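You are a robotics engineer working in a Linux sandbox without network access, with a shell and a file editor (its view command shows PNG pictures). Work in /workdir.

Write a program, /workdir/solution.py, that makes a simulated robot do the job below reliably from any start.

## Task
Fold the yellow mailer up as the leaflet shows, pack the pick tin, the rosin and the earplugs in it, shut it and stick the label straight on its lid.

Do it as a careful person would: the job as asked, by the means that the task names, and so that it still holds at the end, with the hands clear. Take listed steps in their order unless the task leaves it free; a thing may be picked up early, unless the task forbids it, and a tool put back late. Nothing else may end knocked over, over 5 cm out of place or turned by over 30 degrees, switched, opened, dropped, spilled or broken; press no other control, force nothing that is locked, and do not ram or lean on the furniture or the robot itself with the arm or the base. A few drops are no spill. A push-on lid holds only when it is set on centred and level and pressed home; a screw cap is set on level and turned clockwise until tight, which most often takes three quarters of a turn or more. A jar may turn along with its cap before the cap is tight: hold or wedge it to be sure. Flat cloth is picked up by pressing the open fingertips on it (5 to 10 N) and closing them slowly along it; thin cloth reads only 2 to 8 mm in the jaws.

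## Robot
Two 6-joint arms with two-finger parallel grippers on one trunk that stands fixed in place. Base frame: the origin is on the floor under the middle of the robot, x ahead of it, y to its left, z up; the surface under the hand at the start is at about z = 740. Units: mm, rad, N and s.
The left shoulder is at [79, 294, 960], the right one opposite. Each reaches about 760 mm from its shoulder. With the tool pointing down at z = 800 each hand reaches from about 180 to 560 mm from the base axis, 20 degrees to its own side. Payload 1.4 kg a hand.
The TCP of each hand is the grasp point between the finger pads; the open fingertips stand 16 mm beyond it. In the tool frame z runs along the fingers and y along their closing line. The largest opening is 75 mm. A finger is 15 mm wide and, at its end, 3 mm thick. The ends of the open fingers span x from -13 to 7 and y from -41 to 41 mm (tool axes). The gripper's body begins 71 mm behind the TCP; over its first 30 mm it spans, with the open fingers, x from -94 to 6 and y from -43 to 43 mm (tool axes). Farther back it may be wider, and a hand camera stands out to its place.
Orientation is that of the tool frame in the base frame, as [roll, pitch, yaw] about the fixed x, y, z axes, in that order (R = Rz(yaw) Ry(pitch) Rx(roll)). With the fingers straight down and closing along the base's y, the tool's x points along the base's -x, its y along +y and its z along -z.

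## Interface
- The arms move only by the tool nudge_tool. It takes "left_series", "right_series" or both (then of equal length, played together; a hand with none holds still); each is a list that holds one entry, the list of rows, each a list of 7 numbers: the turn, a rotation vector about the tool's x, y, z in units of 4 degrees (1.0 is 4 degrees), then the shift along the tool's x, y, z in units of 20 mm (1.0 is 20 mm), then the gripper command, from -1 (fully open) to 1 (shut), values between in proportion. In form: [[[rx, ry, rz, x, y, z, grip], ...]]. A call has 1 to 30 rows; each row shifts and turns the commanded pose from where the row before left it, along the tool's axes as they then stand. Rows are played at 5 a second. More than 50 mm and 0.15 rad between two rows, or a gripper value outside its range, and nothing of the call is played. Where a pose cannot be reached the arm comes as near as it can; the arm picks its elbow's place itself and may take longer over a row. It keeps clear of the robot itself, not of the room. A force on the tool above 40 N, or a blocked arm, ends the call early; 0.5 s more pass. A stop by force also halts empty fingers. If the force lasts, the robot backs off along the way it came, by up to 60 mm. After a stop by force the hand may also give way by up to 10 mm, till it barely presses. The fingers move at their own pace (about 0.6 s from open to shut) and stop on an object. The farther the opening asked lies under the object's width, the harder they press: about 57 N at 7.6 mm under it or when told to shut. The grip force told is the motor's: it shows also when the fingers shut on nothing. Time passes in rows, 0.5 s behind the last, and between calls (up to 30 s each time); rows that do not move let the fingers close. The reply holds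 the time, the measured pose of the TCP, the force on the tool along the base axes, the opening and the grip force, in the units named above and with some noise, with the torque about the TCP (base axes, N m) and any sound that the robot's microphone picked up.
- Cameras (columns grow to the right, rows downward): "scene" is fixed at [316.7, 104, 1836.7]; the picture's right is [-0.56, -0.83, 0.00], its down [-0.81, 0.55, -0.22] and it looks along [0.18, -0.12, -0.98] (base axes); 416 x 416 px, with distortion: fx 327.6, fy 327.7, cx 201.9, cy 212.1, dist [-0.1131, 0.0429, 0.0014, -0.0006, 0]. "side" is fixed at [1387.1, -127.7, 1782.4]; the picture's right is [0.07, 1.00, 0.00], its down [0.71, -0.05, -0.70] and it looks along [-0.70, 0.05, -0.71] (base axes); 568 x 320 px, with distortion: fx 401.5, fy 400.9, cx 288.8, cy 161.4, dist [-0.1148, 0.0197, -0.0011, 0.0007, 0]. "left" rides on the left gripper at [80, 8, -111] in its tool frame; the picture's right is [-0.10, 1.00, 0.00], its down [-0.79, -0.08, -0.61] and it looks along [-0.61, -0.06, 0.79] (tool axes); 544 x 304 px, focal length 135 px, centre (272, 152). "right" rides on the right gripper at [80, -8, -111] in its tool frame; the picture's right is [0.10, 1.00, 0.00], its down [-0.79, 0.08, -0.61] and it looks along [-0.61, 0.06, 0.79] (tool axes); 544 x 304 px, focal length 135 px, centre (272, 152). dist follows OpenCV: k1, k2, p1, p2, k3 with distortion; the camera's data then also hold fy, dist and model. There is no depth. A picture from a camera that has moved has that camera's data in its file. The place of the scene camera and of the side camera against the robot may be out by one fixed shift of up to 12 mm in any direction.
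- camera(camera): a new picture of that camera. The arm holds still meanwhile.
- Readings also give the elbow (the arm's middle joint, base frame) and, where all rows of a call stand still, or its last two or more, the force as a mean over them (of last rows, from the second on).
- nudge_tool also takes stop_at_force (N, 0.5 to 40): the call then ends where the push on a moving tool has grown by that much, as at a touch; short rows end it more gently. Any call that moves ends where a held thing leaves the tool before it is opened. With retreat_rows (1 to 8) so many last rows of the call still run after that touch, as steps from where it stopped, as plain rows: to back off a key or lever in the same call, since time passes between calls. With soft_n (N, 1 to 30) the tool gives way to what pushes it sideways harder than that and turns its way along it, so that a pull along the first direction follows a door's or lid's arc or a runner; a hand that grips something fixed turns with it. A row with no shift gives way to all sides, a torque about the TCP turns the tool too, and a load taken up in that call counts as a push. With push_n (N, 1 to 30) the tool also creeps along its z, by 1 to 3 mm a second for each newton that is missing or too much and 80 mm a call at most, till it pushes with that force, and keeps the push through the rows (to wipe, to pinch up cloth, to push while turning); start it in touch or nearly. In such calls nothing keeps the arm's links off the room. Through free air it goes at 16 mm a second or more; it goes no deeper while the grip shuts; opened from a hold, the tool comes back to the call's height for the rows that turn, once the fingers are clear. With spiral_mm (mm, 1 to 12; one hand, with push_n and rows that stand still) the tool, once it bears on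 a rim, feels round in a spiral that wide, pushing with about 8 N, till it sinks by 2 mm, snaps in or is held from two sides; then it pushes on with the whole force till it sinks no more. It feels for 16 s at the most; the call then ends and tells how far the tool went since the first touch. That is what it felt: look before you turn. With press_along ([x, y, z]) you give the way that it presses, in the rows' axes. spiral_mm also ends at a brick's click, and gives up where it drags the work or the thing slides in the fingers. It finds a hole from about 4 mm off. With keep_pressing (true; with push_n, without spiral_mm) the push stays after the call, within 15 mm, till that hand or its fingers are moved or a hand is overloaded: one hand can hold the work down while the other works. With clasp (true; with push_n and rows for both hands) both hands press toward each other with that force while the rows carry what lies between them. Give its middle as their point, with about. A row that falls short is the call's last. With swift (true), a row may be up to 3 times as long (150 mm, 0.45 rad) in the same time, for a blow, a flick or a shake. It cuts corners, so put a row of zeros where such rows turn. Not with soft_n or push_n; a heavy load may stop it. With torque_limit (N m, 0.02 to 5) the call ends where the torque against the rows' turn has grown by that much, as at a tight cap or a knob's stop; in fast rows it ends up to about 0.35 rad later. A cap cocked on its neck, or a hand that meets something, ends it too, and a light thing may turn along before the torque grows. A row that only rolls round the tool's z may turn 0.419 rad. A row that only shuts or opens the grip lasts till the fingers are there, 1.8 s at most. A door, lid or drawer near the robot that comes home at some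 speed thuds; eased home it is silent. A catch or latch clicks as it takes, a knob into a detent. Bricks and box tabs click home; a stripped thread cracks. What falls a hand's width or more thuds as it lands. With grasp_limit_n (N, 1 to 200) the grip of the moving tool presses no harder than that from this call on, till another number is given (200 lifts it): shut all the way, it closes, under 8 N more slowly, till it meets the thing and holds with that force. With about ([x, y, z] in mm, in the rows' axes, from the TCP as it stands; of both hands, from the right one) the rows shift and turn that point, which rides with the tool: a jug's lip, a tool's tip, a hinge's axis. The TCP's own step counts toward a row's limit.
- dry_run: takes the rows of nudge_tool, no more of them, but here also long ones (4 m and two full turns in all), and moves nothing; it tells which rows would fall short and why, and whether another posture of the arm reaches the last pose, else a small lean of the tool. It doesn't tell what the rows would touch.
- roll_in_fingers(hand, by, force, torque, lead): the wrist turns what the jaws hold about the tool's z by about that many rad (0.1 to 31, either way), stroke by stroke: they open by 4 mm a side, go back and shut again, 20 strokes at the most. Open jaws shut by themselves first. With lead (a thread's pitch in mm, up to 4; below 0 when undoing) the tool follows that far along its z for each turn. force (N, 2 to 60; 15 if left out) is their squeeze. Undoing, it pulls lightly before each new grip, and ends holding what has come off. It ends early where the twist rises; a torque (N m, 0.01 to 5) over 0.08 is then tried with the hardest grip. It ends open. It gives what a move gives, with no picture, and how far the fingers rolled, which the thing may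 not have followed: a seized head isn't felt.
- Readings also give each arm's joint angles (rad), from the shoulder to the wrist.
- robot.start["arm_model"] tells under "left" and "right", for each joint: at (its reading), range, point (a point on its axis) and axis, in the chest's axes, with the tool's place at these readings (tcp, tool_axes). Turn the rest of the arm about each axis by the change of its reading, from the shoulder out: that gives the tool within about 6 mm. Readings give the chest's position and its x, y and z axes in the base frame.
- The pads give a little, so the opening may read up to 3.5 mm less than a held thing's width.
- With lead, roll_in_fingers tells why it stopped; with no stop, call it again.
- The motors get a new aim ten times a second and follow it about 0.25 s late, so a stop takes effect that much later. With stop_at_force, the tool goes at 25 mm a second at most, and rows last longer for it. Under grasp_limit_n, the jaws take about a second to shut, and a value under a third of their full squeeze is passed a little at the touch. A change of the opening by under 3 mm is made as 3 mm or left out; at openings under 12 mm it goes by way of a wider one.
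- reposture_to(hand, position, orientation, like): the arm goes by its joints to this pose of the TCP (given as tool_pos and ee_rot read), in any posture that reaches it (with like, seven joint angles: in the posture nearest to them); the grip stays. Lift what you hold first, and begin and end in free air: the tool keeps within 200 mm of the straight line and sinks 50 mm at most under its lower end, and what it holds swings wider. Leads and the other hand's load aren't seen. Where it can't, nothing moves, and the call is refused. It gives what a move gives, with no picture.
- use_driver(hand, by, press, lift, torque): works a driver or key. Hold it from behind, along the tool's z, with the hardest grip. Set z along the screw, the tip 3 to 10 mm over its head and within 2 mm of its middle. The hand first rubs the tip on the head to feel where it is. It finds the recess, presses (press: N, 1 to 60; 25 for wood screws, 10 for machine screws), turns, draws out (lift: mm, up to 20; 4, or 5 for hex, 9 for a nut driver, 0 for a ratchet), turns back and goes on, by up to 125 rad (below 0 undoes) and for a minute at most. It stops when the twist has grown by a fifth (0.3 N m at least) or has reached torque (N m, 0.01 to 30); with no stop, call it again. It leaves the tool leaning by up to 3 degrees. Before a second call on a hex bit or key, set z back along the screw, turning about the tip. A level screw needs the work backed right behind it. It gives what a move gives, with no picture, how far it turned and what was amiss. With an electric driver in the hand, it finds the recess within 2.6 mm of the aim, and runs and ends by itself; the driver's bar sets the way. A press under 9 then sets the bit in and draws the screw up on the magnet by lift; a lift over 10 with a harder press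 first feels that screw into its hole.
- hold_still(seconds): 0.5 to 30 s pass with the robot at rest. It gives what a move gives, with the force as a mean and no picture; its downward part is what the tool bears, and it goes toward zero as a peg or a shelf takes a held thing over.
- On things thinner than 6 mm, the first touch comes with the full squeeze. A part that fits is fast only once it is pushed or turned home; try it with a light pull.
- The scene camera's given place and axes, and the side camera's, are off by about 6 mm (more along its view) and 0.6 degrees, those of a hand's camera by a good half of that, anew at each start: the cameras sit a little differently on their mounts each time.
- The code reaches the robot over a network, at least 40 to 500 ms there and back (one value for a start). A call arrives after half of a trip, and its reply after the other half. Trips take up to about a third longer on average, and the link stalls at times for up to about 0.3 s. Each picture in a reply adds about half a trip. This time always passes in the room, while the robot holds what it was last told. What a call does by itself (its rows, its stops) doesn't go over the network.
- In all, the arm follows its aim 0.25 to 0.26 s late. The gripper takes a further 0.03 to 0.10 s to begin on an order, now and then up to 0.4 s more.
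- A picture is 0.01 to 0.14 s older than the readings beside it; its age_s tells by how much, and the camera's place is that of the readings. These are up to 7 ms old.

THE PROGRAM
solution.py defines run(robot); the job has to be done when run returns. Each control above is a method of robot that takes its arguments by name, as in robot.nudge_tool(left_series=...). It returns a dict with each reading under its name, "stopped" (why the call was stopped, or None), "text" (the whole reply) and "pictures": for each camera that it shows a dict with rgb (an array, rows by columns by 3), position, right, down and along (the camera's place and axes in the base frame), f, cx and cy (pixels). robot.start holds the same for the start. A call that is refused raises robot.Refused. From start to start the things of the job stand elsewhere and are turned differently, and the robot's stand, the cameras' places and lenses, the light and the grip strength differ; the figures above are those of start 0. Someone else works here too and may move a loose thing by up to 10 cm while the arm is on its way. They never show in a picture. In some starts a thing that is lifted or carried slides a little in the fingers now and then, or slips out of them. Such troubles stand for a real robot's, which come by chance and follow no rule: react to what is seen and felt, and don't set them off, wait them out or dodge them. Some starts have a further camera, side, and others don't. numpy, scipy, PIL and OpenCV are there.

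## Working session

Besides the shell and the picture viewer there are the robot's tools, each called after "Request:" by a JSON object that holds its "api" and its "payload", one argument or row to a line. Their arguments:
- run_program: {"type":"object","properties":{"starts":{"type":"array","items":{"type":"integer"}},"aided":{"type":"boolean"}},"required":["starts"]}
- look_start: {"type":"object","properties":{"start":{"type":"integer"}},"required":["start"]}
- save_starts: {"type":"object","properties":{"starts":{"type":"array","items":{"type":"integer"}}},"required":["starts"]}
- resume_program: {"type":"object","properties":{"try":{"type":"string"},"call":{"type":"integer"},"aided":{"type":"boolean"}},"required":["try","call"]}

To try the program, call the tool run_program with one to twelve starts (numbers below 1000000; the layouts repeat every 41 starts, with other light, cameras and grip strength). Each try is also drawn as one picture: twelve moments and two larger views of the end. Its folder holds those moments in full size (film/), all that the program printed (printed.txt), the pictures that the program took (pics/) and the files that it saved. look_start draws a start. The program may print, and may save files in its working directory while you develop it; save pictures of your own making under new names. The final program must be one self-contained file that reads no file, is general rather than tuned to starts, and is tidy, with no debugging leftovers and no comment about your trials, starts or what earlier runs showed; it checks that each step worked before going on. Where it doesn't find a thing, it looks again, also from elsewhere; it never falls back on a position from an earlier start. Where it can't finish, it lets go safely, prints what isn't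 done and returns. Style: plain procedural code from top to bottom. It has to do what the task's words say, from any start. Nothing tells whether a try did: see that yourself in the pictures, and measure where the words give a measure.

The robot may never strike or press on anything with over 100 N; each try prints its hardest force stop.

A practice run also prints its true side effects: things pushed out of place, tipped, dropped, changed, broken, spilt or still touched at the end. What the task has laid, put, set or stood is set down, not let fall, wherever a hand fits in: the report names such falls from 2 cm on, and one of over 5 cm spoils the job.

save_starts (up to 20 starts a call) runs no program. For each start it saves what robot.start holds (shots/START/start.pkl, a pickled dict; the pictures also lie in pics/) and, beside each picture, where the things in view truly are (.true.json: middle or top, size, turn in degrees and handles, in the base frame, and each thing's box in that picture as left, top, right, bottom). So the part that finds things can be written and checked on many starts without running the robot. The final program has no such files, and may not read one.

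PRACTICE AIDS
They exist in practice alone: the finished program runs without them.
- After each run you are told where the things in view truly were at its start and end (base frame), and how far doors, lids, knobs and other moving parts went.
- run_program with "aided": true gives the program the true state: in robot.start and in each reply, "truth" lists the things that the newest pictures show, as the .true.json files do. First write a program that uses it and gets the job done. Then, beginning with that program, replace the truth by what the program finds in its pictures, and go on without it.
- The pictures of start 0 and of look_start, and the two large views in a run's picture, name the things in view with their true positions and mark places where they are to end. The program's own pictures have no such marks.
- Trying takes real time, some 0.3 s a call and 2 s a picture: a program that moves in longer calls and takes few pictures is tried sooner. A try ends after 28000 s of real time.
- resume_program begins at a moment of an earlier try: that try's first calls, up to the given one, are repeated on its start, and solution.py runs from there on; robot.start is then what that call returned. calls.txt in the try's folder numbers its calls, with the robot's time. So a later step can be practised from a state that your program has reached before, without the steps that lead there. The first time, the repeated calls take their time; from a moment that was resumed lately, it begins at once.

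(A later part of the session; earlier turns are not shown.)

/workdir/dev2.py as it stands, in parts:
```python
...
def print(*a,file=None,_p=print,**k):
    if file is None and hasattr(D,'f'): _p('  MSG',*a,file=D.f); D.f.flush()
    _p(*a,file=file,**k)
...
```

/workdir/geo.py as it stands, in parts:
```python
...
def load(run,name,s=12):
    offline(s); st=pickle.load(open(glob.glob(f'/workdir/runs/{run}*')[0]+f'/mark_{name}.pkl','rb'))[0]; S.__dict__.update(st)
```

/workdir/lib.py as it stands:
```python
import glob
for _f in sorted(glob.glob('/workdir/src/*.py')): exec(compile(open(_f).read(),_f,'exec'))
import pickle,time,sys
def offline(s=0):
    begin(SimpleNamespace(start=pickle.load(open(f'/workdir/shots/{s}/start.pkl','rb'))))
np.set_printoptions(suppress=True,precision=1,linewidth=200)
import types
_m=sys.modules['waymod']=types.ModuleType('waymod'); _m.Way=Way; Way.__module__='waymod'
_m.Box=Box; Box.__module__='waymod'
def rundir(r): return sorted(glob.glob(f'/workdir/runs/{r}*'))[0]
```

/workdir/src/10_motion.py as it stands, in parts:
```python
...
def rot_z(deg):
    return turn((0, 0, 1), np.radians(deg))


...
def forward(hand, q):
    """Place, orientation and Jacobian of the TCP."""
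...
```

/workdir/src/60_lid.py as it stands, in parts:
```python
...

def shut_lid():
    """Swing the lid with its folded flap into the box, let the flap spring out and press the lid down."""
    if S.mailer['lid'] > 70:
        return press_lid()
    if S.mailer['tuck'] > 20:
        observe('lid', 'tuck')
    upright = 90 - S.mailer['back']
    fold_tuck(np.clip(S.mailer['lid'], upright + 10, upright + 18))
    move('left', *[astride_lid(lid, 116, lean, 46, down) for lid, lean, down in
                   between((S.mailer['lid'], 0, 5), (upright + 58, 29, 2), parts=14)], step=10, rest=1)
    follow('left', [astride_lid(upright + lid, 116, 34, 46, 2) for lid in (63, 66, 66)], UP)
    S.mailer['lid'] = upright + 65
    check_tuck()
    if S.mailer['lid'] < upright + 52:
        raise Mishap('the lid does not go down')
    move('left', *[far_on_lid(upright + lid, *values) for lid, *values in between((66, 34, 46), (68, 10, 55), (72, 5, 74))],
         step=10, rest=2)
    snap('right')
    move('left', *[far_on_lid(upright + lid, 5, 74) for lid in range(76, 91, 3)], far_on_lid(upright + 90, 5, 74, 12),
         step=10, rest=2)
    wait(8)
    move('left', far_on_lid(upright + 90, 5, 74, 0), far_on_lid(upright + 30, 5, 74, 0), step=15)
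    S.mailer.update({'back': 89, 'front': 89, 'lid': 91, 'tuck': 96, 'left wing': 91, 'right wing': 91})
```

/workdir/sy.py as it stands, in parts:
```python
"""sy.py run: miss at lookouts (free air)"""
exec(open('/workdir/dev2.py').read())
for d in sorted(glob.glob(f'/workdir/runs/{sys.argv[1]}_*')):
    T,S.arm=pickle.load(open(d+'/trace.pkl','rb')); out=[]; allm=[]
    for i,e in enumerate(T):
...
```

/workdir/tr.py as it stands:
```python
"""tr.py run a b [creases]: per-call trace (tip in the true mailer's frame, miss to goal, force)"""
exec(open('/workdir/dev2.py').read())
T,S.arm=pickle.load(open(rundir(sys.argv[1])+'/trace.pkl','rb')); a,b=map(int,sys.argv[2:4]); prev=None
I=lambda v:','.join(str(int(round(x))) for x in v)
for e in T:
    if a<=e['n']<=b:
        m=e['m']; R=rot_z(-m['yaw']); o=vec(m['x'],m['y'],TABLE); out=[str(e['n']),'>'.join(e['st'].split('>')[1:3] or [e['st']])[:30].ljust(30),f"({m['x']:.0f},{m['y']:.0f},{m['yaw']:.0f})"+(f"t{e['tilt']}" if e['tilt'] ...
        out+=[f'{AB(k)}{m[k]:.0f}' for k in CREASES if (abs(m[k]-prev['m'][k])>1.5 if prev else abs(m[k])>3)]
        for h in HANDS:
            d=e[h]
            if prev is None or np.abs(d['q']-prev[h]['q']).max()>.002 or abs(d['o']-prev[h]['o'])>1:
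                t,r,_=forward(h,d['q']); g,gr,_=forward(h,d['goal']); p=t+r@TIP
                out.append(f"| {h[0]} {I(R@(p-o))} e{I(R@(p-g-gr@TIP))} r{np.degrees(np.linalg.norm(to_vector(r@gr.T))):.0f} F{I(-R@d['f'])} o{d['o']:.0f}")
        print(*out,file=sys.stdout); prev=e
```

```bash
cd /workdir; cat runs/088_start4/out.txt | cut -c1-400
```

```text
synced left [([-3.1, -0.4, -2.8], 0.82), ([-1.2, -0.8, -1.3], 0.26), ([-1.5, -1.3, 0.0], 0.09), ([-1.4, 0.1, 0.5], 0.39)]
synced right [([-1.4, -1.3, -1.5], 0.3), ([0.1, -0.7, -0.9], 0.12), ([-0.6, -0.7, 0.3], 0.16), ([-1.8, -0.4, 0.1], 0.16)]
off left [([-10.5, -0.7, 8.6], 2.92), ([-10.2, -1.4, 11.1], 3.11), ([-10.4, -4.3, 14.3], 2.76), ([-9.9, -0.9, 12.3], 2.93)]
off right [([-8.3, -0.3, 10.9], 2.35), ([-8.0, -2.3, 9.6], 3.13), ([-7.9, -4.0, 9.4], 3.0), ([-9.0, -1.0, 12.5], 3.25)]
left 0.8 ([-0.5, -1.4, 7.2], 1.64) time: 33.0 | left_tool_pos: [374.5, 214.4, 920.4] | left_ee_rot: [3.133, 0.373, 2.976] | left_contact_force: [1.3, 0.0, 2.3] | left_wrist_torque: [0.04, 0.04, 0.0] | left_opening: 75.0 | left_grip_force: 0.1 | left_joint angles: [0.276, 0.059, 0.0, 2.005, 0.707, 1.62, 0.103] | left_elbow: [94.0, 290.1, 1224.0] | righ
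right 0.9 ([-0.5, 0.1, 7.1], 1.51) time: 33.9 | left_tool_pos: [374.5, 214.7, 920.3] | left_ee_rot: [3.133, 0.373, 2.976] | left_contact_force: [-0.8, -1.1, 0.8] | left_wrist_torque: [0.02, 0.02, 0.05] | left_opening: 75.0 | left_grip_force: 0.1 | left_joint angles: [0.276, 0.059, 0.0, 2.005, 0.707, 1.62, 0.103] | left_elbow: [94.0, 290.1, 1224.0] | r
reposture left [([-1.1, -1.2, 6.6], 1.55), ([-0.0, 0.4, -2.1], 0.44), ([-1.1, -1.0, 0.3], 0.33), ([-1.6, -0.1, 0.0], 0.38)]
reposture right [([-1.6, 0.3, 3.5], 0.81), ([-0.2, -1.2, -0.4], 0.26), ([-0.8, -0.3, -0.7], 0.14), ([-1.5, -0.3, 0.4], 0.13)]
off left [([-9.9, -0.6, 9.0], 3.01), ([-8.8, -2.0, 10.7], 2.88), ([-9.4, -4.5, 14.8], 2.68), ([-9.4, -0.0, 12.5], 2.96)]
off right [([-6.3, -0.1, 12.1], 2.49), ([-8.8, -2.7, 8.8], 3.1), ([-7.2, -3.0, 9.0], 3.16), ([-9.5, -0.5, 11.7], 2.96)]
estimate left [([1.1, -2.1, 5.0], 1.68), ([1.0, -1.1, -1.4], 0.34), ([0.8, -1.1, -0.6], 0.52), ([0.9, -0.4, -0.6], 0.47)]
estimate right [([-2.6, -0.2, 3.8], 0.53), ([0.4, -0.9, -0.9], 0.33), ([0.9, -0.4, 0.8], 0.24), ([-0.0, -0.9, 0.6], 0.26)]
end call 42 t 75 real 47 cpu 1
```

```bash
cd /workdir; grep -h "heard" runs/08[4-7]*/out.txt | awk '{$1="";$2="";print}' | sort | uniq -c; sed -n '/stage fold_sides/,$p' runs/087_start3/out.txt | cut -c1-220 | head -24; python tr.py 087_start3 425 466 | cut -c1-170
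```

```text
      5   attempt:79>fold_side:410>latch:386 ['heard: click, click']
      4   attempt:79>fold_side:410>latch:387 ['heard: click, click']
      7   attempt:79>fold_side:410>latch:390 ['heard: click, click']
     28   attempt:79>fold_side:410>latch:391 ['heard: click, click']
      2   attempt:79>fold_side:417>latch:393 ['heard: click, click']
      1   attempt:79>fold_side:417>latch:394 ['heard: click, click']
      4   attempt:79>fold_side:417>latch:397 ['heard: click, click']
     13   attempt:79>fold_side:417>latch:398 ['heard: click, click']
      1   attempt:79>fold_side:417>latch:406 stopped in row 4 (left hand): the held thing left the tool; the commanded pose is now the ['heard: click, click']
      1   attempt:79>pack:101>travel:123 stopped in row 10 (left hand): the held thing left the tool; the commanded pose is now the ['heard: thud']
== 369 t700 r894 stage fold_sides
== 369 t700 r894 folding the left side
   T (397,1,2.0) front81 back82 LFE86 LBE88 LW-13 LI55 RFE88 RBE88  | 0.8 
== 395 t750 r967 folding the left side
   T (397,1,2.0) front81 back82 LFE86 LBE88 LW-13 LO48 LI35 RFE88 RBE88  | 0.7 
== 417 t799 r1043 folding the left side
  ! 462 attempt:79>fold_side:417>latch:406 stopped in row 4 (left hand): the held thing left the tool; the commanded pose is now the  ['heard: click, click']
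   T (398,-3,4.0) front88 back87 LFE90 LBE90 LW-13 LO90 LR78 LI101 RFE88 RBE88  | 0.7 front-6 LR-18 LI-21
== 472 t916 r1240 folding the left side
   T (403,-3,5.0) front88 back87 LFE90 LBE90 LW-13 LO90 LR92 LI87 RFE88 RBE88  | 0.8 LR-7
== 523 t1029 r1399 folding the left side
   T (409,-2,5.0) front88 back87 LFE90 LBE90 LW-13 LO90 LR93 LI86 RFE88 RBE88  | 0.8 
== 574 t1142 r1639 folding the left side
   T (415,-1,4.0) front88 back87 LFE90 LBE90 LW-13 LO90 LR92 LI87 RFE88 RBE88  | 0.7 LO-6
== 625 t1254 r1815 folding the left side
   T (421,0,4.0) front88 back87 LFE90 LBE90 LW-13 LO90 LR92 LI87 RFE88 RBE88  | 0.8 LR-11
== 676 t1364 r1995 folding the left side
   T (427,1,4.0) front88 back87 LFE90 LBE90 LW-13 LO90 LR92 LI87 RFE88 RBE87  | 0.8 LR-31 LI-6
FAILED GiveUp('folding the left side') fold_sides:30>achieve:78>achieve:93
end call 727 t 1476 real 2168 cpu 49
425 fold_side:416>roll_side:380    (397,1,2) front81 back82 LFE103 LBE105 LW-13 LO92 LR11 LI108 RFE88 RBE88 | l 30,81,56 e15,-1,10 r3 F1,-5,-3 o46 | r -8,-38,10 e-4,-3,5 
426 fold_side:416>roll_side:380    (398,1,2) LFE90 LBE90 LO90 LI133 | l 31,89,45 e17,2,15 r4 F0,1,0 o33 | r -8,-35,13 e-3,-1,8 r1 F0,1,-5 o0
427 fold_side:416>roll_side:380    (398,1,2) | l 30,87,44 e16,0,14 r4 F-2,-4,-2 o33 | r -9,-38,11 e-4,-3,5 r1 F1,4,-18 o0
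428 fold_side:416>roll_side:380    (398,2,2) LR28 LI127 | l 30,91,41 e17,2,17 r4 F0,0,-1 o27 | r -8,-37,13 e-3,-1,8 r1 F0,1,-4 o0
429 fold_side:416>roll_side:380    (398,2,2) | l 29,89,39 e15,0,15 r4 F-1,-3,-5 o27 | r -9,-39,10 e-4,-3,5 r1 F3,2,-21 o0
430 fold_side:417>latch:393        (398,2,2) LR38 LI124 | l 29,94,29 e15,-4,10 r5 F0,1,0 o24 | r -8,-36,13 e-3,-1,8 r1 F1,1,-5 o0
431 fold_side:417>latch:393        (398,2,2) | l 28,95,26 e14,-4,8 r4 F0,1,-8 o24 | r -8,-39,11 e-3,-3,6 r1 F3,2,-20 o0
432 fold_side:417>latch:394        (398,2,2) LR57 | l 27,101,24 e13,2,6 r3 F-1,0,-8 o8 | r -8,-38,11 e-3,-3,6 r1 F2,2,-20 o0
433 fold_side:417>latch:395        (398,2,2) LI120 | l 26,98,24 e12,0,5 r2 F0,-1,-10 o13
434 fold_side:417>latch:397        (398,2,2) | l 24,98,24 e10,-2,6 r2 F-1,-2,-4 o13 | r -9,-38,11 e-3,-3,6 r1 F3,2,-20 o0
435 fold_side:417>latch:398        (398,2,2) LR62 LI116 | l 19,101,18 e5,1,-1 r1 F-1,-2,-25 o13 | r -9,-38,10 e-3,-3,5 r1 F2,2,-19 o0
436 fold_side:417>latch:397        (398,2,2) | l 24,100,24 e10,0,5 r2 F-1,-3,-4 o13 | r -9,-39,10 e-4,-3,5 r1 F2,3,-21 o0
437 fold_side:417>latch:398        (398,2,2) LR64 LI114 | l 19,102,19 e5,2,0 r1 F0,-1,-24 o13 | r -9,-38,10 e-3,-3,5 r1 F2,2,-19 o0
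438 fold_side:417>latch:397        (398,2,2) LI116 | l 23,101,23 e9,0,5 r2 F0,-3,-4 o13 | r -9,-39,10 e-4,-3,5 r1 F3,2,-21 o0
439 fold_side:417>latch:398        (398,2,2) LR66 LI114 | l 19,102,19 e5,1,0 r1 F0,-3,-25 o13
440 fold_side:417>latch:397        (398,2,2) | l 23,102,23 e9,0,4 r3 F4,-10,-8 o14
441 fold_side:417>latch:398        (398,1,2) | l 19,103,17 e5,1,-2 r2 F3,-13,-27 o14 | r -9,-38,10 e-4,-4,5 r1 F2,2,-20 o0
442 fold_side:417>latch:397        (397,-0,3) | l 24,102,23 e7,-2,5 r4 F7,-14,-8 o14 | r -9,-38,11 e-4,-5,5 r2 F2,3,-22 o0
443 fold_side:417>latch:398        (397,-1,4) | l 21,104,16 e2,0,-3 r4 F6,-12,-26 o14 | r -8,-37,11 e-3,-5,5 r2 F2,2,-20 o0
444 fold_side:417>latch:397        (397,-1,4)t1z2 | l 25,101,25 e6,-3,6 r5 F7,-14,-8 o14
445 fold_side:417>latch:398        (398,-3,4) | l 19,103,16 e1,-4,-3 r5 F7,-14,-27 o14 | r -9,-38,10 e-3,-7,5 r2 F2,2,-20 o0
446 fold_side:417>latch:393        (398,-3,4) LR63 LI102 | l 21,95,22 e3,-7,3 r2 F2,1,-13 o24 | r -9,-38,10 e-3,-7,5 r2 F2,2,-20 o0
447 fold_side:417>latch:394        (398,-3,4) LR69 LI111 | l 21,102,21 e4,-1,2 r1 F3,0,-14 o9
448 fold_side:417>latch:395        (398,-3,4) LI106 | l 21,100,21 e3,-3,2 r1 F1,0,-12 o14
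449 fold_side:417>latch:397        (398,-3,4) | l 21,99,22 e3,-5,3 r1 F2,-3,-7 o14
450 fold_side:417>latch:398        (398,-3,4) | l 16,101,17 e-2,-3,-2 r1 F0,-2,-25 o14
451 fold_side:417>latch:397        (398,-3,4) LI109 | l 22,100,23 e4,-5,4 r2 F1,-3,-5 o14 | r -8,-36,13 e-2,-6,8 r2 F2,3,-22 o0
452 fold_side:417>latch:397        (398,-3,4) | l 22,101,23 e4,-4,4 r1 F1,-3,-6 o14 | r -9,-37,11 e-3,-7,5 r2 F1,3,-20 o0
453 fold_side:417>latch:398        (398,-3,4) | l 17,103,18 e0,-2,-1 r0 F1,-2,-26 o14 | r -9,-37,11 e-2,-7,5 r2 F2,3,-21 o0
454 fold_side:417>latch:397        (398,-3,4) | l 21,103,22 e3,-2,3 r1 F0,-2,-5 o14 | r -9,-37,10 e-3,-7,5 r2 F2,4,-23 o0
455 fold_side:417>latch:398        (398,-3,4) LR73 LI107 | l 18,102,17 e0,-3,-2 r1 F2,-4,-27 o15 | r -9,-37,11 e-2,-7,5 r2 F2,3,-21 o0
456 fold_side:417>latch:397        (398,-3,4) | l 22,103,22 e4,-3,3 r1 F1,-3,-5 o15 | r -9,-37,10 e-3,-7,5 r2 F2,3,-22 o0
457 fold_side:417>latch:398        (398,-3,4) LR76 LI104 | l 18,103,18 e0,-3,-1 r1 F1,-2,-26 o15 | r -9,-37,11 e-2,-7,5 r2 F1,3,-21 o0
458 fold_side:417>latch:397        (398,-3,4) | l 21,104,21 e3,-2,2 r2 F3,-5,-7 o16
459 fold_side:417>latch:398        (398,-3,4) | l 18,103,17 e1,-3,-2 r2 F3,-3,-27 o16
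460 fold_side:417>latch:397        (398,-3,4) | l 22,103,22 e4,-4,3 r4 F3,-6,-7 o17
461 fold_side:417>latch:398        (398,-3,4) | l 19,103,18 e1,-4,-1 r4 F2,-4,-26 o17
462 fold_side:417>latch:406        (398,-3,4) front88 | l 24,101,23 e7,-2,2 r5 F0,-1,-1 o14 | r -7,-36,13 e-1,-5,8 r2 F0,1,-5 o0
463 fold_side:417>latch:406        (398,-3,4) | l 20,100,21 e2,-3,1 r1 F-2,2,-1 o14 | r -9,-37,10 e-3,-7,5 r2 F2,4,-22 o0
464 fold_side:417>latch:407        (398,-3,4) | l 16,103,19 e-1,0,-1 r1 F-1,1,1 o60
465 fold_side:417>latch:408        (398,-3,4) | l 18,101,112 e1,-1,-2 r1 F-1,1,1 o60
466 fold_side:424>let_go:59        (398,-3,4) | l 19,101,113 e1,-2,-1 r1 F-1,0,1 o60 | r -7,-36,13 e2,1,7 r1 F-1,0,-4 o0
```

```bash
cd /workdir; cat > /tmp/q.py <<'EOF'
exec(open('/workdir/dev2.py').read())
I=lambda v:','.join(str(int(round(x))) for x in v)
for d in sorted(glob.glob('/workdir/runs/087_*')):
    T,S.arm=pickle.load(open(d+'/trace.pkl','rb')); out=[]; k=0
    for e in T:
        if 'shut_lid' in e['st']:
            ln=e['st'].split('shut_lid:')[1]
            if ln.startswith('89') and not any(x in ln for x in('fold_tuck:61','fold_tuck:66','fold_tuck:67')): continue
            m=e['m']; R=rot_z(-m['yaw']); dd=e['left']
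            t,r,_=forward('left',dd['q']); g,gr,_=forward('left',dd['goal'])
            out.append(f"{ln.replace('fold_tuck','f').split('>follow')[0]} e{I((R@(t+r@TIP-g-gr@TIP))[[0,2]])} F{I((-R@dd['f'])[[0,2]])} [{I([m['lid'],m['tuck']])}]")
    if out and d[-2:] not in('t4','t8'): print(d.split('start')[-1],'back',round(m['back']),' | '.join(out[:26]))
EOF
python /tmp/q.py; grep -n "" src/60_lid.py | sed -n '50,107p' | cut -c1-60
```

```text
1 back 91 92>f:60>pinch:246>travel:123 e-4,1 F-1,0 [-1,0] | 92>f:60>pinch:247 e-4,1 F-2,-1 [-1,0] | 92>f:60>pinch:248 e-4,1 F-1,0 [-1,0] | 92>f:60>pinch:248 e-4,1 F-2,-1 [-1,0] | 92>f:60>pinch:248 e-4,1 F-2,0 [-1,0] | 92>f:60>pinch:249 e-4,1 F-1,0 [-1,0] | 92>f:60>pinch:250 e-4,1 F-1,0 [0,-1] | 92>f:61 e-4,1 F-1,-1 [4,10] | 92>f:61 e-4,1 F-1,0 [7,24] | 92>f:61 e-4,1 F-1,-1 [8,41] | 92>f:61 e-4,1 F-2,0 [11,57] | 92>f:61 e-4,1 F-1,0 [11,74] | 92>f:61 e-4,1 F-1,-1 [11,92] | 92>f:61 e-4,1 F-2,1 [11,92] | 92>f:61 e-4,1 F-2,0 [11,92] | 92>f:64>travel:123 e-2,-5 F2,0 [11,92] | 92>f:65 e-3,-6 F0,-1 [11,92] | 92>f:66 e0,-2 F1,2 [11,92] | 92>f:67 e-2,-5 F-2,-4 [11,93] | 92>f:69 e-1,-5 F-1,-3 [17,88] | 92>f:70 e-2,-6 F-2,-3 [17,88] | 92>f:71>travel:123 e-1,-5 F0,-3 [17,88] | 92>f:73 e-2,-5 F2,-4 [17,90] | 92>f:73 e-4,-12 F1,-4 [18,103] | 92>f:73 e-2,-11 F1,-5 [17,110] | 92>f:73 e-1,-12 F2,-4 [18,118]
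11 back 91 92>f:60>pinch:246>travel:123 e-1,0 F-1,0 [-1,0] | 92>f:60>pinch:247 e-1,0 F-1,0 [-1,0] | 92>f:60>pinch:248 e-1,0 F-2,0 [-1,0] | 92>f:60>pinch:248 e-1,0 F-1,0 [-1,0] | 92>f:60>pinch:248 e-1,0 F-2,0 [-1,0] | 92>f:60>pinch:249 e-1,0 F-1,0 [-1,0] | 92>f:60>pinch:250 e-1,0 F-1,0 [-1,-1] | 92>f:61 e-1,0 F-1,0 [4,10] | 92>f:61 e-1,0 F-2,-1 [8,23] | 92>f:61 e-1,0 F-2,0 [9,41] | 92>f:61 e-1,0 F-1,0 [11,56] | 92>f:61 e-1,0 F-1,0 [11,74] | 92>f:61 e-1,0 F-1,0 [13,90] | 92>f:61 e-1,0 F-1,0 [13,90] | 92>f:61 e-2,-1 F-1,0 [13,90] | 92>f:64>travel:123 e1,-4 F-1,-1 [13,90] | 92>f:65 e-1,-9 F-1,-2 [13,90] | 92>f:66 e-1,-8 F0,0 [13,90] | 92>f:66 e0,2 F-2,1 [13,90] | 92>f:67 e1,-1 F-2,-4 [13,91] | 92>f:69 e3,-1 F-1,-4 [17,86] | 92>f:70 e2,-2 F0,-3 [17,86] | 92>f:71>travel:123 e2,-2 F-1,-3 [17,86] | 92>f:73 e0,-5 F1,-3 [17,93] | 92>f:73 e-4,-18 F2,-3 [15,110] | 92>f:73 e0,-16 F1,-4 [15,116]
14 back 91 92>f:60>pinch:246>travel:123 e-1,-4 F-2,0 [0,0] | 92>f:60>pinch:247 e-1,-3 F-2,0 [0,0] | 92>f:60>pinch:248 e-1,-3 F-1,0 [0,0] | 92>f:60>pinch:249 e-1,-3 F-2,0 [0,0] | 92>f:60>pinch:250 e-2,-3 F-1,0 [0,-1] | 92>f:61 e-2,-3 F-1,0 [3,11] | 92>f:61 e-2,-3 F-2,0 [6,25] | 92>f:61 e-2,-3 F-2,0 [8,41] | 92>f:61 e-2,-3 F-1,0 [9,58] | 92>f:61 e-2,-3 F-1,0 [10,76] | 92>f:61 e-1,-3 F0,-1 [11,93] | 92>f:61 e-1,-3 F-1,0 [11,93] | 92>f:61 e-1,-3 F-1,0 [11,93] | 92>f:64>travel:123 e1,-5 F0,-1 [11,93] | 92>f:65 e-1,-6 F0,-2 [11,93] | 92>f:66 e-1,-9 F-1,0 [11,93] | 92>f:66 e-1,2 F0,1 [11,93] | 92>f:67 e0,-5 F-2,-4 [10,94] | 92>f:69 e1,-6 F-1,-4 [13,92] | 92>f:70 e2,-6 F-2,-5 [13,93] | 92>f:71>travel:123 e1,-6 F-2,-3 [12,94] | 92>f:73 e0,-8 F1,-5 [12,97] | 92>f:73 e0,-15 F0,-3 [11,110] | 92>f:73 e0,-16 F1,-4 [12,116] | 92>f:73 e2,-14 F-1,-4 [12,122] | 92>f:73 e2,-15 F0,-4 [12,124]
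19 back 91 92>f:60>pinch:246>travel:123 e-3,0 F-2,0 [-1,-1] | 92>f:60>pinch:247 e-3,0 F-2,-1 [-1,-1] | 92>f:60>pinch:248 e-3,0 F-2,0 [-1,-1] | 92>f:60>pinch:248 e-3,0 F-2,-2 [-1,-1] | 92>f:60>pinch:248 e-3,0 F-1,-1 [-1,-1] | 92>f:60>pinch:249 e-3,0 F-2,0 [-1,-1] | 92>f:60>pinch:250 e-3,0 F-2,0 [-1,-1] | 92>f:61 e-4,0 F-2,-1 [2,12] | 92>f:61 e-4,0 F-1,0 [4,27] | 92>f:61 e-4,0 F-2,-1 [6,44] | 92>f:61 e-4,0 F-1,0 [8,61] | 92>f:61 e-3,0 F-1,0 [10,77] | 92>f:61 e-3,0 F-2,1 [11,93] | 92>f:61 e-3,0 F-1,0 [11,93] | 92>f:61 e-3,0 F-1,-1 [11,94] | 92>f:64>travel:123 e-1,-6 F-1,0 [11,94] | 92>f:65 e-1,-6 F-1,-1 [11,94] | 92>f:66 e1,-5 F0,0 [11,94] | 92>f:66 e-1,0 F-1,0 [11,94] | 92>f:67 e2,-4 F-1,-5 [10,95] | 92>f:69 e2,-4 F-1,-3 [9,96] | 92>f:70 e2,-4 F-1,-3 [9,96] | 92>f:71>travel:123 e2,-5 F-1,-3 [9,96] | 92>f:73 e1,-6 F1,-4 [9,100] | 92>f:73 e1,-13 F1,-3 [9,110] | 92>f:73 e2,-12 F0,-4 [10,116]
26 back 91 92>f:60>pinch:246>travel:123 e-3,-3 F-2,0 [-1,-1] | 92>f:60>pinch:247 e-3,-3 F-1,0 [-1,-1] | 92>f:60>pinch:248 e-3,-3 F-3,0 [-1,-1] | 92>f:60>pinch:248 e-3,-3 F-2,-1 [-1,-1] | 92>f:60>pinch:248 e-3,-2 F-1,0 [-1,-1] | 92>f:60>pinch:249 e-3,-2 F-2,0 [-1,-1] | 92>f:60>pinch:250 e-3,-2 F-2,0 [-2,-1] | 92>f:61 e-3,-2 F-2,-1 [2,11] | 92>f:61 e-3,-2 F-1,0 [5,26] | 92>f:61 e-3,-2 F-2,-1 [6,45] | 92>f:61 e-3,-2 F-1,0 [8,61] | 92>f:61 e-3,-2 F0,0 [9,79] | 92>f:61 e-3,-3 F-2,0 [9,95] | 92>f:61 e-3,-3 F-3,0 [10,95] | 92>f:61 e-3,-3 F-2,-1 [10,95] | 92>f:64>travel:123 e-1,-4 F2,1 [10,95] | 92>f:65 e-2,-5 F0,-1 [10,95] | 92>f:66 e-1,-5 F-1,0 [10,95] | 92>f:66 e0,-2 F-1,2 [10,95] | 92>f:67 e0,-2 F-2,-4 [10,96] | 92>f:69 e1,-3 F-1,-3 [13,95] | 92>f:70 e1,-3 F0,-3 [13,95] | 92>f:71>travel:123 e1,-4 F-2,-4 [12,96] | 92>f:73 e0,-7 F1,-4 [12,100] | 92>f:73 e-2,-15 F2,-4 [12,111] | 92>f:73 e1,-13 F1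,-4 [13,117]
30 back 91 92>f:60>pinch:246>travel:123 e-2,-2 F-2,0 [-1,0] | 92>f:60>pinch:247 e-2,-2 F-1,0 [-1,0] | 92>f:60>pinch:248 e-2,-2 F-1,0 [-1,0] | 92>f:60>pinch:248 e-2,-2 F-1,0 [-1,0] | 92>f:60>pinch:248 e-2,-2 F-1,0 [-1,0] | 92>f:60>pinch:249 e-2,-2 F-2,0 [-1,0] | 92>f:60>pinch:250 e-2,-2 F-2,0 [0,-1] | 92>f:61 e-2,-2 F-1,0 [3,11] | 92>f:61 e-2,-2 F-1,0 [5,26] | 92>f:61 e-2,-2 F-1,0 [6,44] | 92>f:61 e-2,-2 F-1,-1 [7,61] | 92>f:61 e-2,-1 F0,0 [8,77] | 92>f:61 e-2,-1 F-1,0 [9,95] | 92>f:61 e-2,-1 F-1,0 [9,95] | 92>f:61 e-2,-1 F0,0 [9,95] | 92>f:64>travel:123 e-2,-6 F2,1 [9,95] | 92>f:65 e-2,-6 F0,-2 [9,95] | 92>f:66 e-1,-7 F-2,0 [9,95] | 92>f:66 e0,0 F-1,1 [9,95] | 92>f:67 e2,1 F-1,-5 [9,96] | 92>f:69 e2,0 F-1,-4 [8,97] | 92>f:70 e2,-1 F-1,-3 [8,98] | 92>f:71>travel:123 e2,-2 F-1,-3 [8,99] | 92>f:73 e-1,-9 F1,-4 [7,107] | 92>f:73 e-2,-16 F2,-3 [7,118] | 92>f:73 e1,-16 F1,-4 [7,124]
38 back 91 92>f:60>pinch:246>travel:123 e-2,-2 F-1,-1 [1,1] | 92>f:60>pinch:247 e-2,-2 F-1,0 [1,1] | 92>f:60>pinch:248 e-2,-2 F-2,1 [1,1] | 92>f:60>pinch:248 e-2,-2 F-2,0 [1,1] | 92>f:60>pinch:249 e-2,-2 F-1,-1 [1,1] | 92>f:60>pinch:250 e-2,-2 F-1,0 [0,-1] | 92>f:61 e-2,-2 F-2,0 [3,12] | 92>f:61 e-2,-2 F-1,0 [4,29] | 92>f:61 e-2,-2 F-1,1 [4,47] | 92>f:61 e-2,-2 F-1,-1 [5,63] | 92>f:61 e-2,-1 F-1,0 [7,79] | 92>f:61 e-2,-1 F-2,0 [9,94] | 92>f:61 e-2,-1 F-1,0 [9,94] | 92>f:61 e-2,-1 F-2,0 [9,94] | 92>f:64>travel:123 e-1,-3 F2,0 [9,94] | 92>f:65 e-1,-4 F-1,-1 [8,94] | 92>f:66 e-4,-5 F3,1 [8,94] | 92>f:66 e2,3 F2,1 [8,94] | 92>f:66 e-3,-4 F0,1 [8,94] | 92>f:67 e1,2 F-1,-5 [8,96] | 92>f:69 e2,0 F-1,-3 [8,97] | 92>f:70 e2,0 F-1,-3 [8,97] | 92>f:71>travel:123 e2,-1 F-1,-4 [8,98] | 92>f:73 e1,-6 F2,-2 [7,106] | 92>f:73 e-1,-14 F0,-3 [7,116] | 92>f:73 e1,-12 F1,-3 [8,121]
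5 back 91 92>f:60>pinch:246>travel:123 e0,-1 F-2,0 [0,0] | 92>f:60>pinch:247 e0,-1 F-3,1 [0,0] | 92>f:60>pinch:249 e0,-1 F-1,0 [0,0] | 92>f:60>pinch:250 e-1,-1 F-1,0 [1,-1] | 92>f:61 e-1,-1 F-1,0 [4,11] | 92>f:61 e-1,-1 F-1,0 [6,26] | 92>f:61 e0,-1 F-1,1 [7,43] | 92>f:61 e0,-1 F-1,-1 [9,60] | 92>f:61 e0,-1 F-1,0 [10,76] | 92>f:61 e0,-1 F-1,0 [11,92] | 92>f:61 e0,-1 F-1,0 [11,92] | 92>f:61 e0,-1 F-1,1 [11,93] | 92>f:64>travel:123 e2,-3 F2,1 [11,93] | 92>f:65 e0,-3 F0,-1 [11,94] | 92>f:66 e-1,-3 F-2,-1 [11,94] | 92>f:66 e0,3 F-1,0 [11,94] | 92>f:67 e-1,-7 F-2,-2 [11,94] | 92>f:69 e-1,-7 F-2,-3 [8,94] | 92>f:70 e-1,-7 F-2,-2 [8,94] | 92>f:71>travel:123 e-1,-7 F-2,-2 [8,94] | 92>f:73 e-1,-7 F2,-2 [8,96] | 92>f:73 e-1,-12 F1,-3 [9,105] | 92>f:73 e2,-11 F1,-3 [9,111] | 92>f:73 e1,-10 F1,-4 [9,118] | 92>f:73 e1,-11 F0,-3 [10,118] | 93 e6,6 F1,-5 [48,127]
50:    if S.mailer['tuck'] < min(105, 162 - S.mailer['lid'])
51:        raise Mishap('the tuck flap has slipped')
52:
53:
54:def fold_tuck(lid):
55:    """The right hand bends the tuck flap down; the left 
56:    def grip(lid, tuck, down=4):
57:        return tuck_grip('right', lid, tuck, down, 12, 18
58:
59:    start = S.mailer['lid'], S.mailer['tuck']
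60:    pinch('right', grip(*start, 0), 45 if start[1] < 30 e
61:    follow('right', [grip(*angles) for angles in between(
62:    S.mailer.update(lid=lid, tuck=92)
63:    glance('left')
64:    travel('left', astride_lid(lid, 92, 0, OPEN, 0, off=3
65:    move('left', astride_lid(lid, 92, 0, OPEN, 0, off=10)
66:    settle('left', 3)
67:    move('left', astride_lid(lid, 92, 0, OPEN, 3), astrid
68:    snap('left')
69:    move('right', grip(lid, 92, 0), jaws=22, rest=3)
70:    move('right', backed_off(grip(lid, 92, 0), 60), step=
71:    travel('right', lookout('right'), OPEN)
72:    snap('right')
73:    follow('left', [astride_lid(lid, tuck, 0, jaws, 5) fo
74:                    ((95, 55), (101, 55), (107, 50), (114
75:    S.mailer['tuck'] = 116
76:    check_tuck()
77:
78:
79:def press_lid():
80:    hold('left', spot(-35, 0, TOP), facing('left', -75, 3
81:    wait(8)
82:    let_go('left')
83:
84:
85:def shut_lid():
86:    """Swing the lid with its folded flap into the box, l
87:    if S.mailer['lid'] > 70:
88:        return press_lid()
89:    if S.mailer['tuck'] > 20:
90:        observe('lid', 'tuck')
91:    upright = 90 - S.mailer['back']
92:    fold_tuck(np.clip(S.mailer['lid'], upright + 10, upri
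93:    move('left', *[astride_lid(lid, 116, lean, 46, down) 
94:                   between((S.mailer['lid'], 0, 5), (upri
95:    follow('left', [astride_lid(upright + lid, 116, 34, 4
96:    S.mailer['lid'] = upright + 65
97:    check_tuck()
98:    if S.mailer['lid'] < upright + 52:
99:        raise Mishap('the lid does not go down')
100:    move('left', *[far_on_lid(upright + lid, *values) fo
101:         step=10, rest=2)
102:    snap('right')
103:    move('left', *[far_on_lid(upright + lid, 5, 74) for 
104:         step=10, rest=2)
105:    wait(8)
106:    move('left', far_on_lid(upright + 90, 5, 74, 0), far
107:    S.mailer.update({'back': 89, 'front': 89, 'lid': 91,
```

```bash
cd /workdir; cat > lidst.py <<'EOF'
"""lidst.py run first-line-pattern: the left hand from the V on"""
exec(open('/workdir/dev2.py').read())
I=lambda v:','.join(str(int(round(x))) for x in v)
for d in sorted(glob.glob(f'/workdir/runs/{sys.argv[1]}_*')):
    T,S.arm=pickle.load(open(d+'/trace.pkl','rb')); out=[]; on=False; x0=0
    for e in T:
        if 'shut_lid' in e['st']:
            ln=e['st'].split('shut_lid:')[1]
            if 'fold_tuck' in ln and 'pinch' in ln: on=False
            if not on and sys.argv[2] in ln: on=True; out.append('\n  '); x0=e['m']['x']
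            if not on: continue
            m=e['m']; R=rot_z(-m['yaw']); dd=e['left']
            t,r,_=forward('left',dd['q']); g,gr,_=forward('left',dd['goal'])
            out.append(f"{'V' if 'fold_tuck' in ln else ln.split('>')[0]}:{I((R@(t+r@TIP-g-gr@TIP))[[0,2]])}[{I([m['lid'],m['tuck']])}]"+(f"x{m['x']-x0:.0f}" if abs(m['x']-x0)>3 else ''))
    if out and d[-2:] not in sys.argv[3:]: print(d.split('start')[-1],*out,'end',I([T[-1]['m']['lid']]))
EOF
python lidst.py 087 fold_tuck:73 t4 t8
```

```text
1 
   V:-2,-5[17,90] V:-4,-12[18,103] V:-2,-11[17,110] V:-1,-12[18,118] V:-1,-12[18,118] 93:4,3[52,124] 95:2,1[60,123] 95:2,3[64,121]x5 95:1,0[66,119]x5 95:1,0[66,118]x5 100:2,-6[74,102]x6 103:-5,-7[91,88]x6 105:-6,-8[91,88]x6 106:-2,-2[91,88]x6 end 91
11 
   V:0,-5[17,93] V:-4,-18[15,110] V:0,-16[15,116] V:1,-12[15,121] V:1,-14[15,122] 93:8,3[50,129] 95:6,2[58,128] 95:5,0[64,126] 95:4,0[64,126] 100:10,-2[68,105] 103:0,-6[91,88] 105:0,-6[91,88] 106:-1,-2[91,88] end 92
14 
   V:0,-8[12,97] V:0,-15[11,110] V:0,-16[12,116] V:2,-14[12,122] V:2,-15[12,124] 93:8,3[50,129] 95:8,4[56,129] 95:5,1[63,127] 95:4,-1[65,126] 100:11,-3[68,105] 103:-1,-7[91,88] 105:-2,-7[91,88] 106:1,-6[91,88] end 91
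19 
   V:1,-6[9,100] V:1,-13[9,110] V:2,-12[10,116] V:2,-12[11,123] V:2,-14[11,124] 93:10,7[43,136]x-9 95:8,7[49,135]x-9 95:8,8[53,135]x-9 95:6,6[55,134]x-9 100:12,1[62,106]x-15 103:-2,-4[91,88]x-15 105:-2,-4[91,88]x-15 106:0,-3[91,88]x-15 end 88
26 
   V:0,-7[12,100] V:-2,-15[12,111] V:1,-13[13,117] V:2,-12[12,123] V:2,-13[13,124] 93:8,7[50,128] 95:5,3[60,126] 95:1,0[68,122] 95:1,0[68,122] 100:4,-4[76,101] 103:-5,-3[91,88] 105:-4,-3[91,88] 106:-2,-4[91,88] end 92
30 
   V:-1,-9[7,107] V:-2,-16[7,118] V:1,-16[7,124] V:2,-14[7,130] V:1,-14[7,130] 93:11,6[44,136]x-8 95:9,7[50,136]x-8 95:8,6[55,136]x-8 95:7,5[57,136]x-8 100:14,2[61,107]x-15 103:-1,-4[91,88]x-15 105:-2,-3[91,88]x-15 106:1,-4[91,88]x-15 end 90
38 
   V:1,-6[7,106] V:-1,-14[7,116] V:1,-12[8,121] V:3,-13[5,130] V:2,-15[6,131] 93:12,9[39,138]x-13 95:10,9[45,137]x-13 95:11,10[49,137]x-12 95:10,10[50,137]x-12 90:1,0[23,66]x-43 90:1,0[23,66]x-43 
   V:0,-13[32,97] V:-2,-17[34,104] V:-2,-17[36,109] V:-3,-15[37,112]x4 V:-2,-18[38,112]x6 93:1,-6[64,115]x11 95:1,-5[68,114]x11 95:1,-3[71,113]x13 95:1,-3[71,113]x13 100:6,-4[73,103]x16 103:0,-6[91,88]x16 105:0,-6[91,88]x16 106:0,1[91,88]x16 end 91
5 
   V:-1,-7[8,96] V:-1,-12[9,105] V:2,-11[9,111] V:1,-10[9,118] V:1,-11[10,118] 93:6,6[48,127] 95:5,5[55,127] 95:3,5[61,125] 95:2,2[63,123] 100:9,0[66,106] 103:-5,-8[91,88] 105:-5,-8[91,88] 106:-1,0[91,88] end 91
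```

```bash
cd /workdir; cat > /tmp/q.py <<'EOF'
exec(open('/workdir/dev2.py').read())
I=lambda v:','.join(str(int(round(x))) for x in v)
for d in sorted(glob.glob('/workdir/runs/087_*')):
    T,S.arm=pickle.load(open(d+'/trace.pkl','rb')); out=[]
    for i,e in enumerate(T):
        if 'shut_lid:93' in e['st']:
            for x in T[i-1:i+4]:
                m=x['m']; R=rot_z(-m['yaw']); out.append(f"[{I([m['lid'],m['tuck'],m['left wing'],m['right wing'],m['back']])}]F{I(-R@x['left']['f'])}"+(f"t{x['tilt']}" if x['tilt'] else ''))
            out.append('\n')
    if out: print(d.split('start')[-1],*out,end='')
EOF
python /tmp/q.py; sed -n 1,75p src/20_vision.py
```

```text
1 [18,118,87,88,90]F1,0,-4 [52,124,89,89,91]F-1,0,-4 [60,123,89,89,91]F0,-1,-4 [64,121,89,89,91]F1,0,-1 [66,119,89,89,91]F1,0,-5 
11 [15,122,91,93,91]F1,-1,-3 [50,129,91,93,91]F0,-1,-5 [58,128,91,93,91]F0,1,-3 [64,126,91,93,91]F1,-2,-4 [64,126,91,93,91]F1,-1,-5 
14 [12,124,92,89,91]F0,0,-4 [50,129,92,89,91]F0,-1,-5 [56,129,92,89,91]F1,-2,-5 [63,127,92,89,91]F1,-2,-4 [65,126,92,89,91]F1,-1,-4 
19 [11,124,89,90,91]F1,0,-4 [43,136,89,90,91]F1,-3,-5 [49,135,89,90,91]F1,-2,-7 [53,135,89,90,91]F1,-2,-6 [55,134,89,90,91]F1,-2,-6 
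26 [13,124,89,90,91]F1,0,-3 [50,128,89,90,91]F1,-2,-5 [60,126,89,90,91]F0,-1,-5 [68,122,89,90,91]F1,-2,-5 [68,122,89,90,91]F0,-1,-4 
30 [7,130,93,89,91]F0,0,-4 [44,136,93,89,91]F0,-2,-5 [50,136,93,89,91]F0,-2,-6 [55,136,93,89,91]F1,0,-6 [57,136,93,89,91]F1,-2,-5 
38 [6,131,91,86,91]F0,1,-3 [39,138,91,88,91]F-1,-2,-4 [45,137,91,88,91]F-1,-1,-4 [49,137,91,88,91]F1,-2,-8 [50,137,91,88,91]F1,-2,-7 
 [38,112,91,88,90]F2,3,-2 [64,115,91,89,91]F-1,-1,-3 [68,114,91,89,91]F0,0,-3 [71,113,91,89,91]F1,-1,-4 [71,113,91,89,91]F0,-1,-3 
5 [10,118,89,88,91]F0,0,-3 [48,127,89,88,91]F1,-2,-5 [55,127,89,89,91]F0,-2,-5 [61,125,89,89,91]F0,0,-4 [63,123,89,89,91]F0,0,-4 


# ---------------------------------------------------------------- the mailer
# Its frame: origin on the table under the middle of the bottom, x toward the lid, y to the left.

CARD = 3.0
DEPTH, WIDTH, HEIGHT = 59.0, 103.4, 74.0    # from the middle to the bottom's creases; height of a wall
TOP = HEIGHT + 1                            # of the shut lid

Panel = namedtuple('Panel', 'parent crease outward outline')


def mirrored(half):
    return half + [(x, -y) for x, y in reversed(half)]


def cut_blank():
    """The panels of the flat blank, each after the one that it hangs on."""
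    panels = {
        'bottom': Panel(None, None, None, mirrored([(-DEPTH, WIDTH), (DEPTH, WIDTH)])),
        'front': Panel('bottom', (-DEPTH, 0), (-1, 0), mirrored([(-132.5, 11), (-132.5, 100), (-DEPTH, 100)])),
        'back': Panel('bottom', (DEPTH, 0), (1, 0), mirrored([(DEPTH, 100), (132.7, 100)])),
        'lid': Panel('back', (132.7, 0), (1, 0), mirrored([(132.7, 92), (248.3, 92)])),
        'tuck': Panel('lid', (248.3, 0), (1, 0), mirrored([(248.3, 87), (296, 87), (310, 81), (315, 68)]))}
    ear = [(62, 100), (62, 151), (66, 155), (115, 155), (128.5, 131), (131, 100)]
    wing = [(137, 92), (139.5, 108), (149, 125), (165, 142), (184, 156), (219, 156), (241, 92)]
    for hand, side in SIDE.items():
        for name, parent, outline in (
                ('front ear', 'front', [(-x, y) for x, y in ear]), ('back ear', 'back', ear), ('wing', 'lid', wing),
                ('outer', 'bottom', [(-60, WIDTH), (-60, 177.4), (60, 177.4), (60, WIDTH)]),
                ('rim', hand + ' outer', [(-58, 177.4), (-58, 184.1), (58, 184.1), (58, 177.4)]),
                ('inner', hand + ' rim', [(-56, 184.1), (-53.5, 257), (53.5, 257), (56, 184.1)])):
            outline = [(x, side * y) for x, y in outline]
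            panels[f'{hand} {name}'] = Panel(parent, (0, outline[0][1]), (0, side), outline)
    return panels


PANELS = cut_blank()
CREASES = list(PANELS)[1:]
SWINGS = {'inner': (0, 181), 'wing': (-24, 111), 'lid': (1, 92), 'tuck': (0, 151)}   # others swing from 0 to 110


def flat_mailer(x, y, yaw):
    return {'x': x, 'y': y, 'yaw': yaw, **dict.fromkeys(CREASES, 0.0)}


def unfold(mailer):
    """For each panel, the turn and shift that take its place in the blank to its place in the room."""
    frames = {'bottom': (rot_z(mailer['yaw']), vec(mailer['x'], mailer['y'], TABLE + CARD / 2))}
    for name in CREASES:
        panel = PANELS[name]
        rot, shift = frames[panel.parent]
        bend = turn((panel.outward[1], -panel.outward[0], 0), np.radians(mailer[name]))
        pivot = vec(*panel.crease, 0)
        frames[name] = rot @ bend, shift + rot @ (pivot - bend @ pivot)
    return frames


def on_panel(name, x, y, z=0, mailer=None):
    """The place in the room of a point of the blank; z is its height over the card's middle."""
    rot, shift = unfold(mailer or S.mailer)[name]
    return shift + rot @ (x, y, z)


def edge_samples():
    """Points along the panels' edges: panel number, place in the blank, direction out of the panel."""
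    numbers, points, normals = [], [], []
    for number, panel in enumerate(PANELS.values()):
        corners = np.array(panel.outline, float)
        for start, end in zip(corners, np.roll(corners, -1, axis=0)):
            length = np.linalg.norm(end - start)
            normal = vec(end[1] - start[1], start[0] - end[0]) / length
            normal *= np.sign(normal @ (start - corners.mean(axis=0)))
            count = int(length / 6) if length > 12 and abs(start[0] + 132.5) + abs(length - 22) > 1 else 0
            for share in (np.arange(count) + 0.5) / max(count, 1):
```

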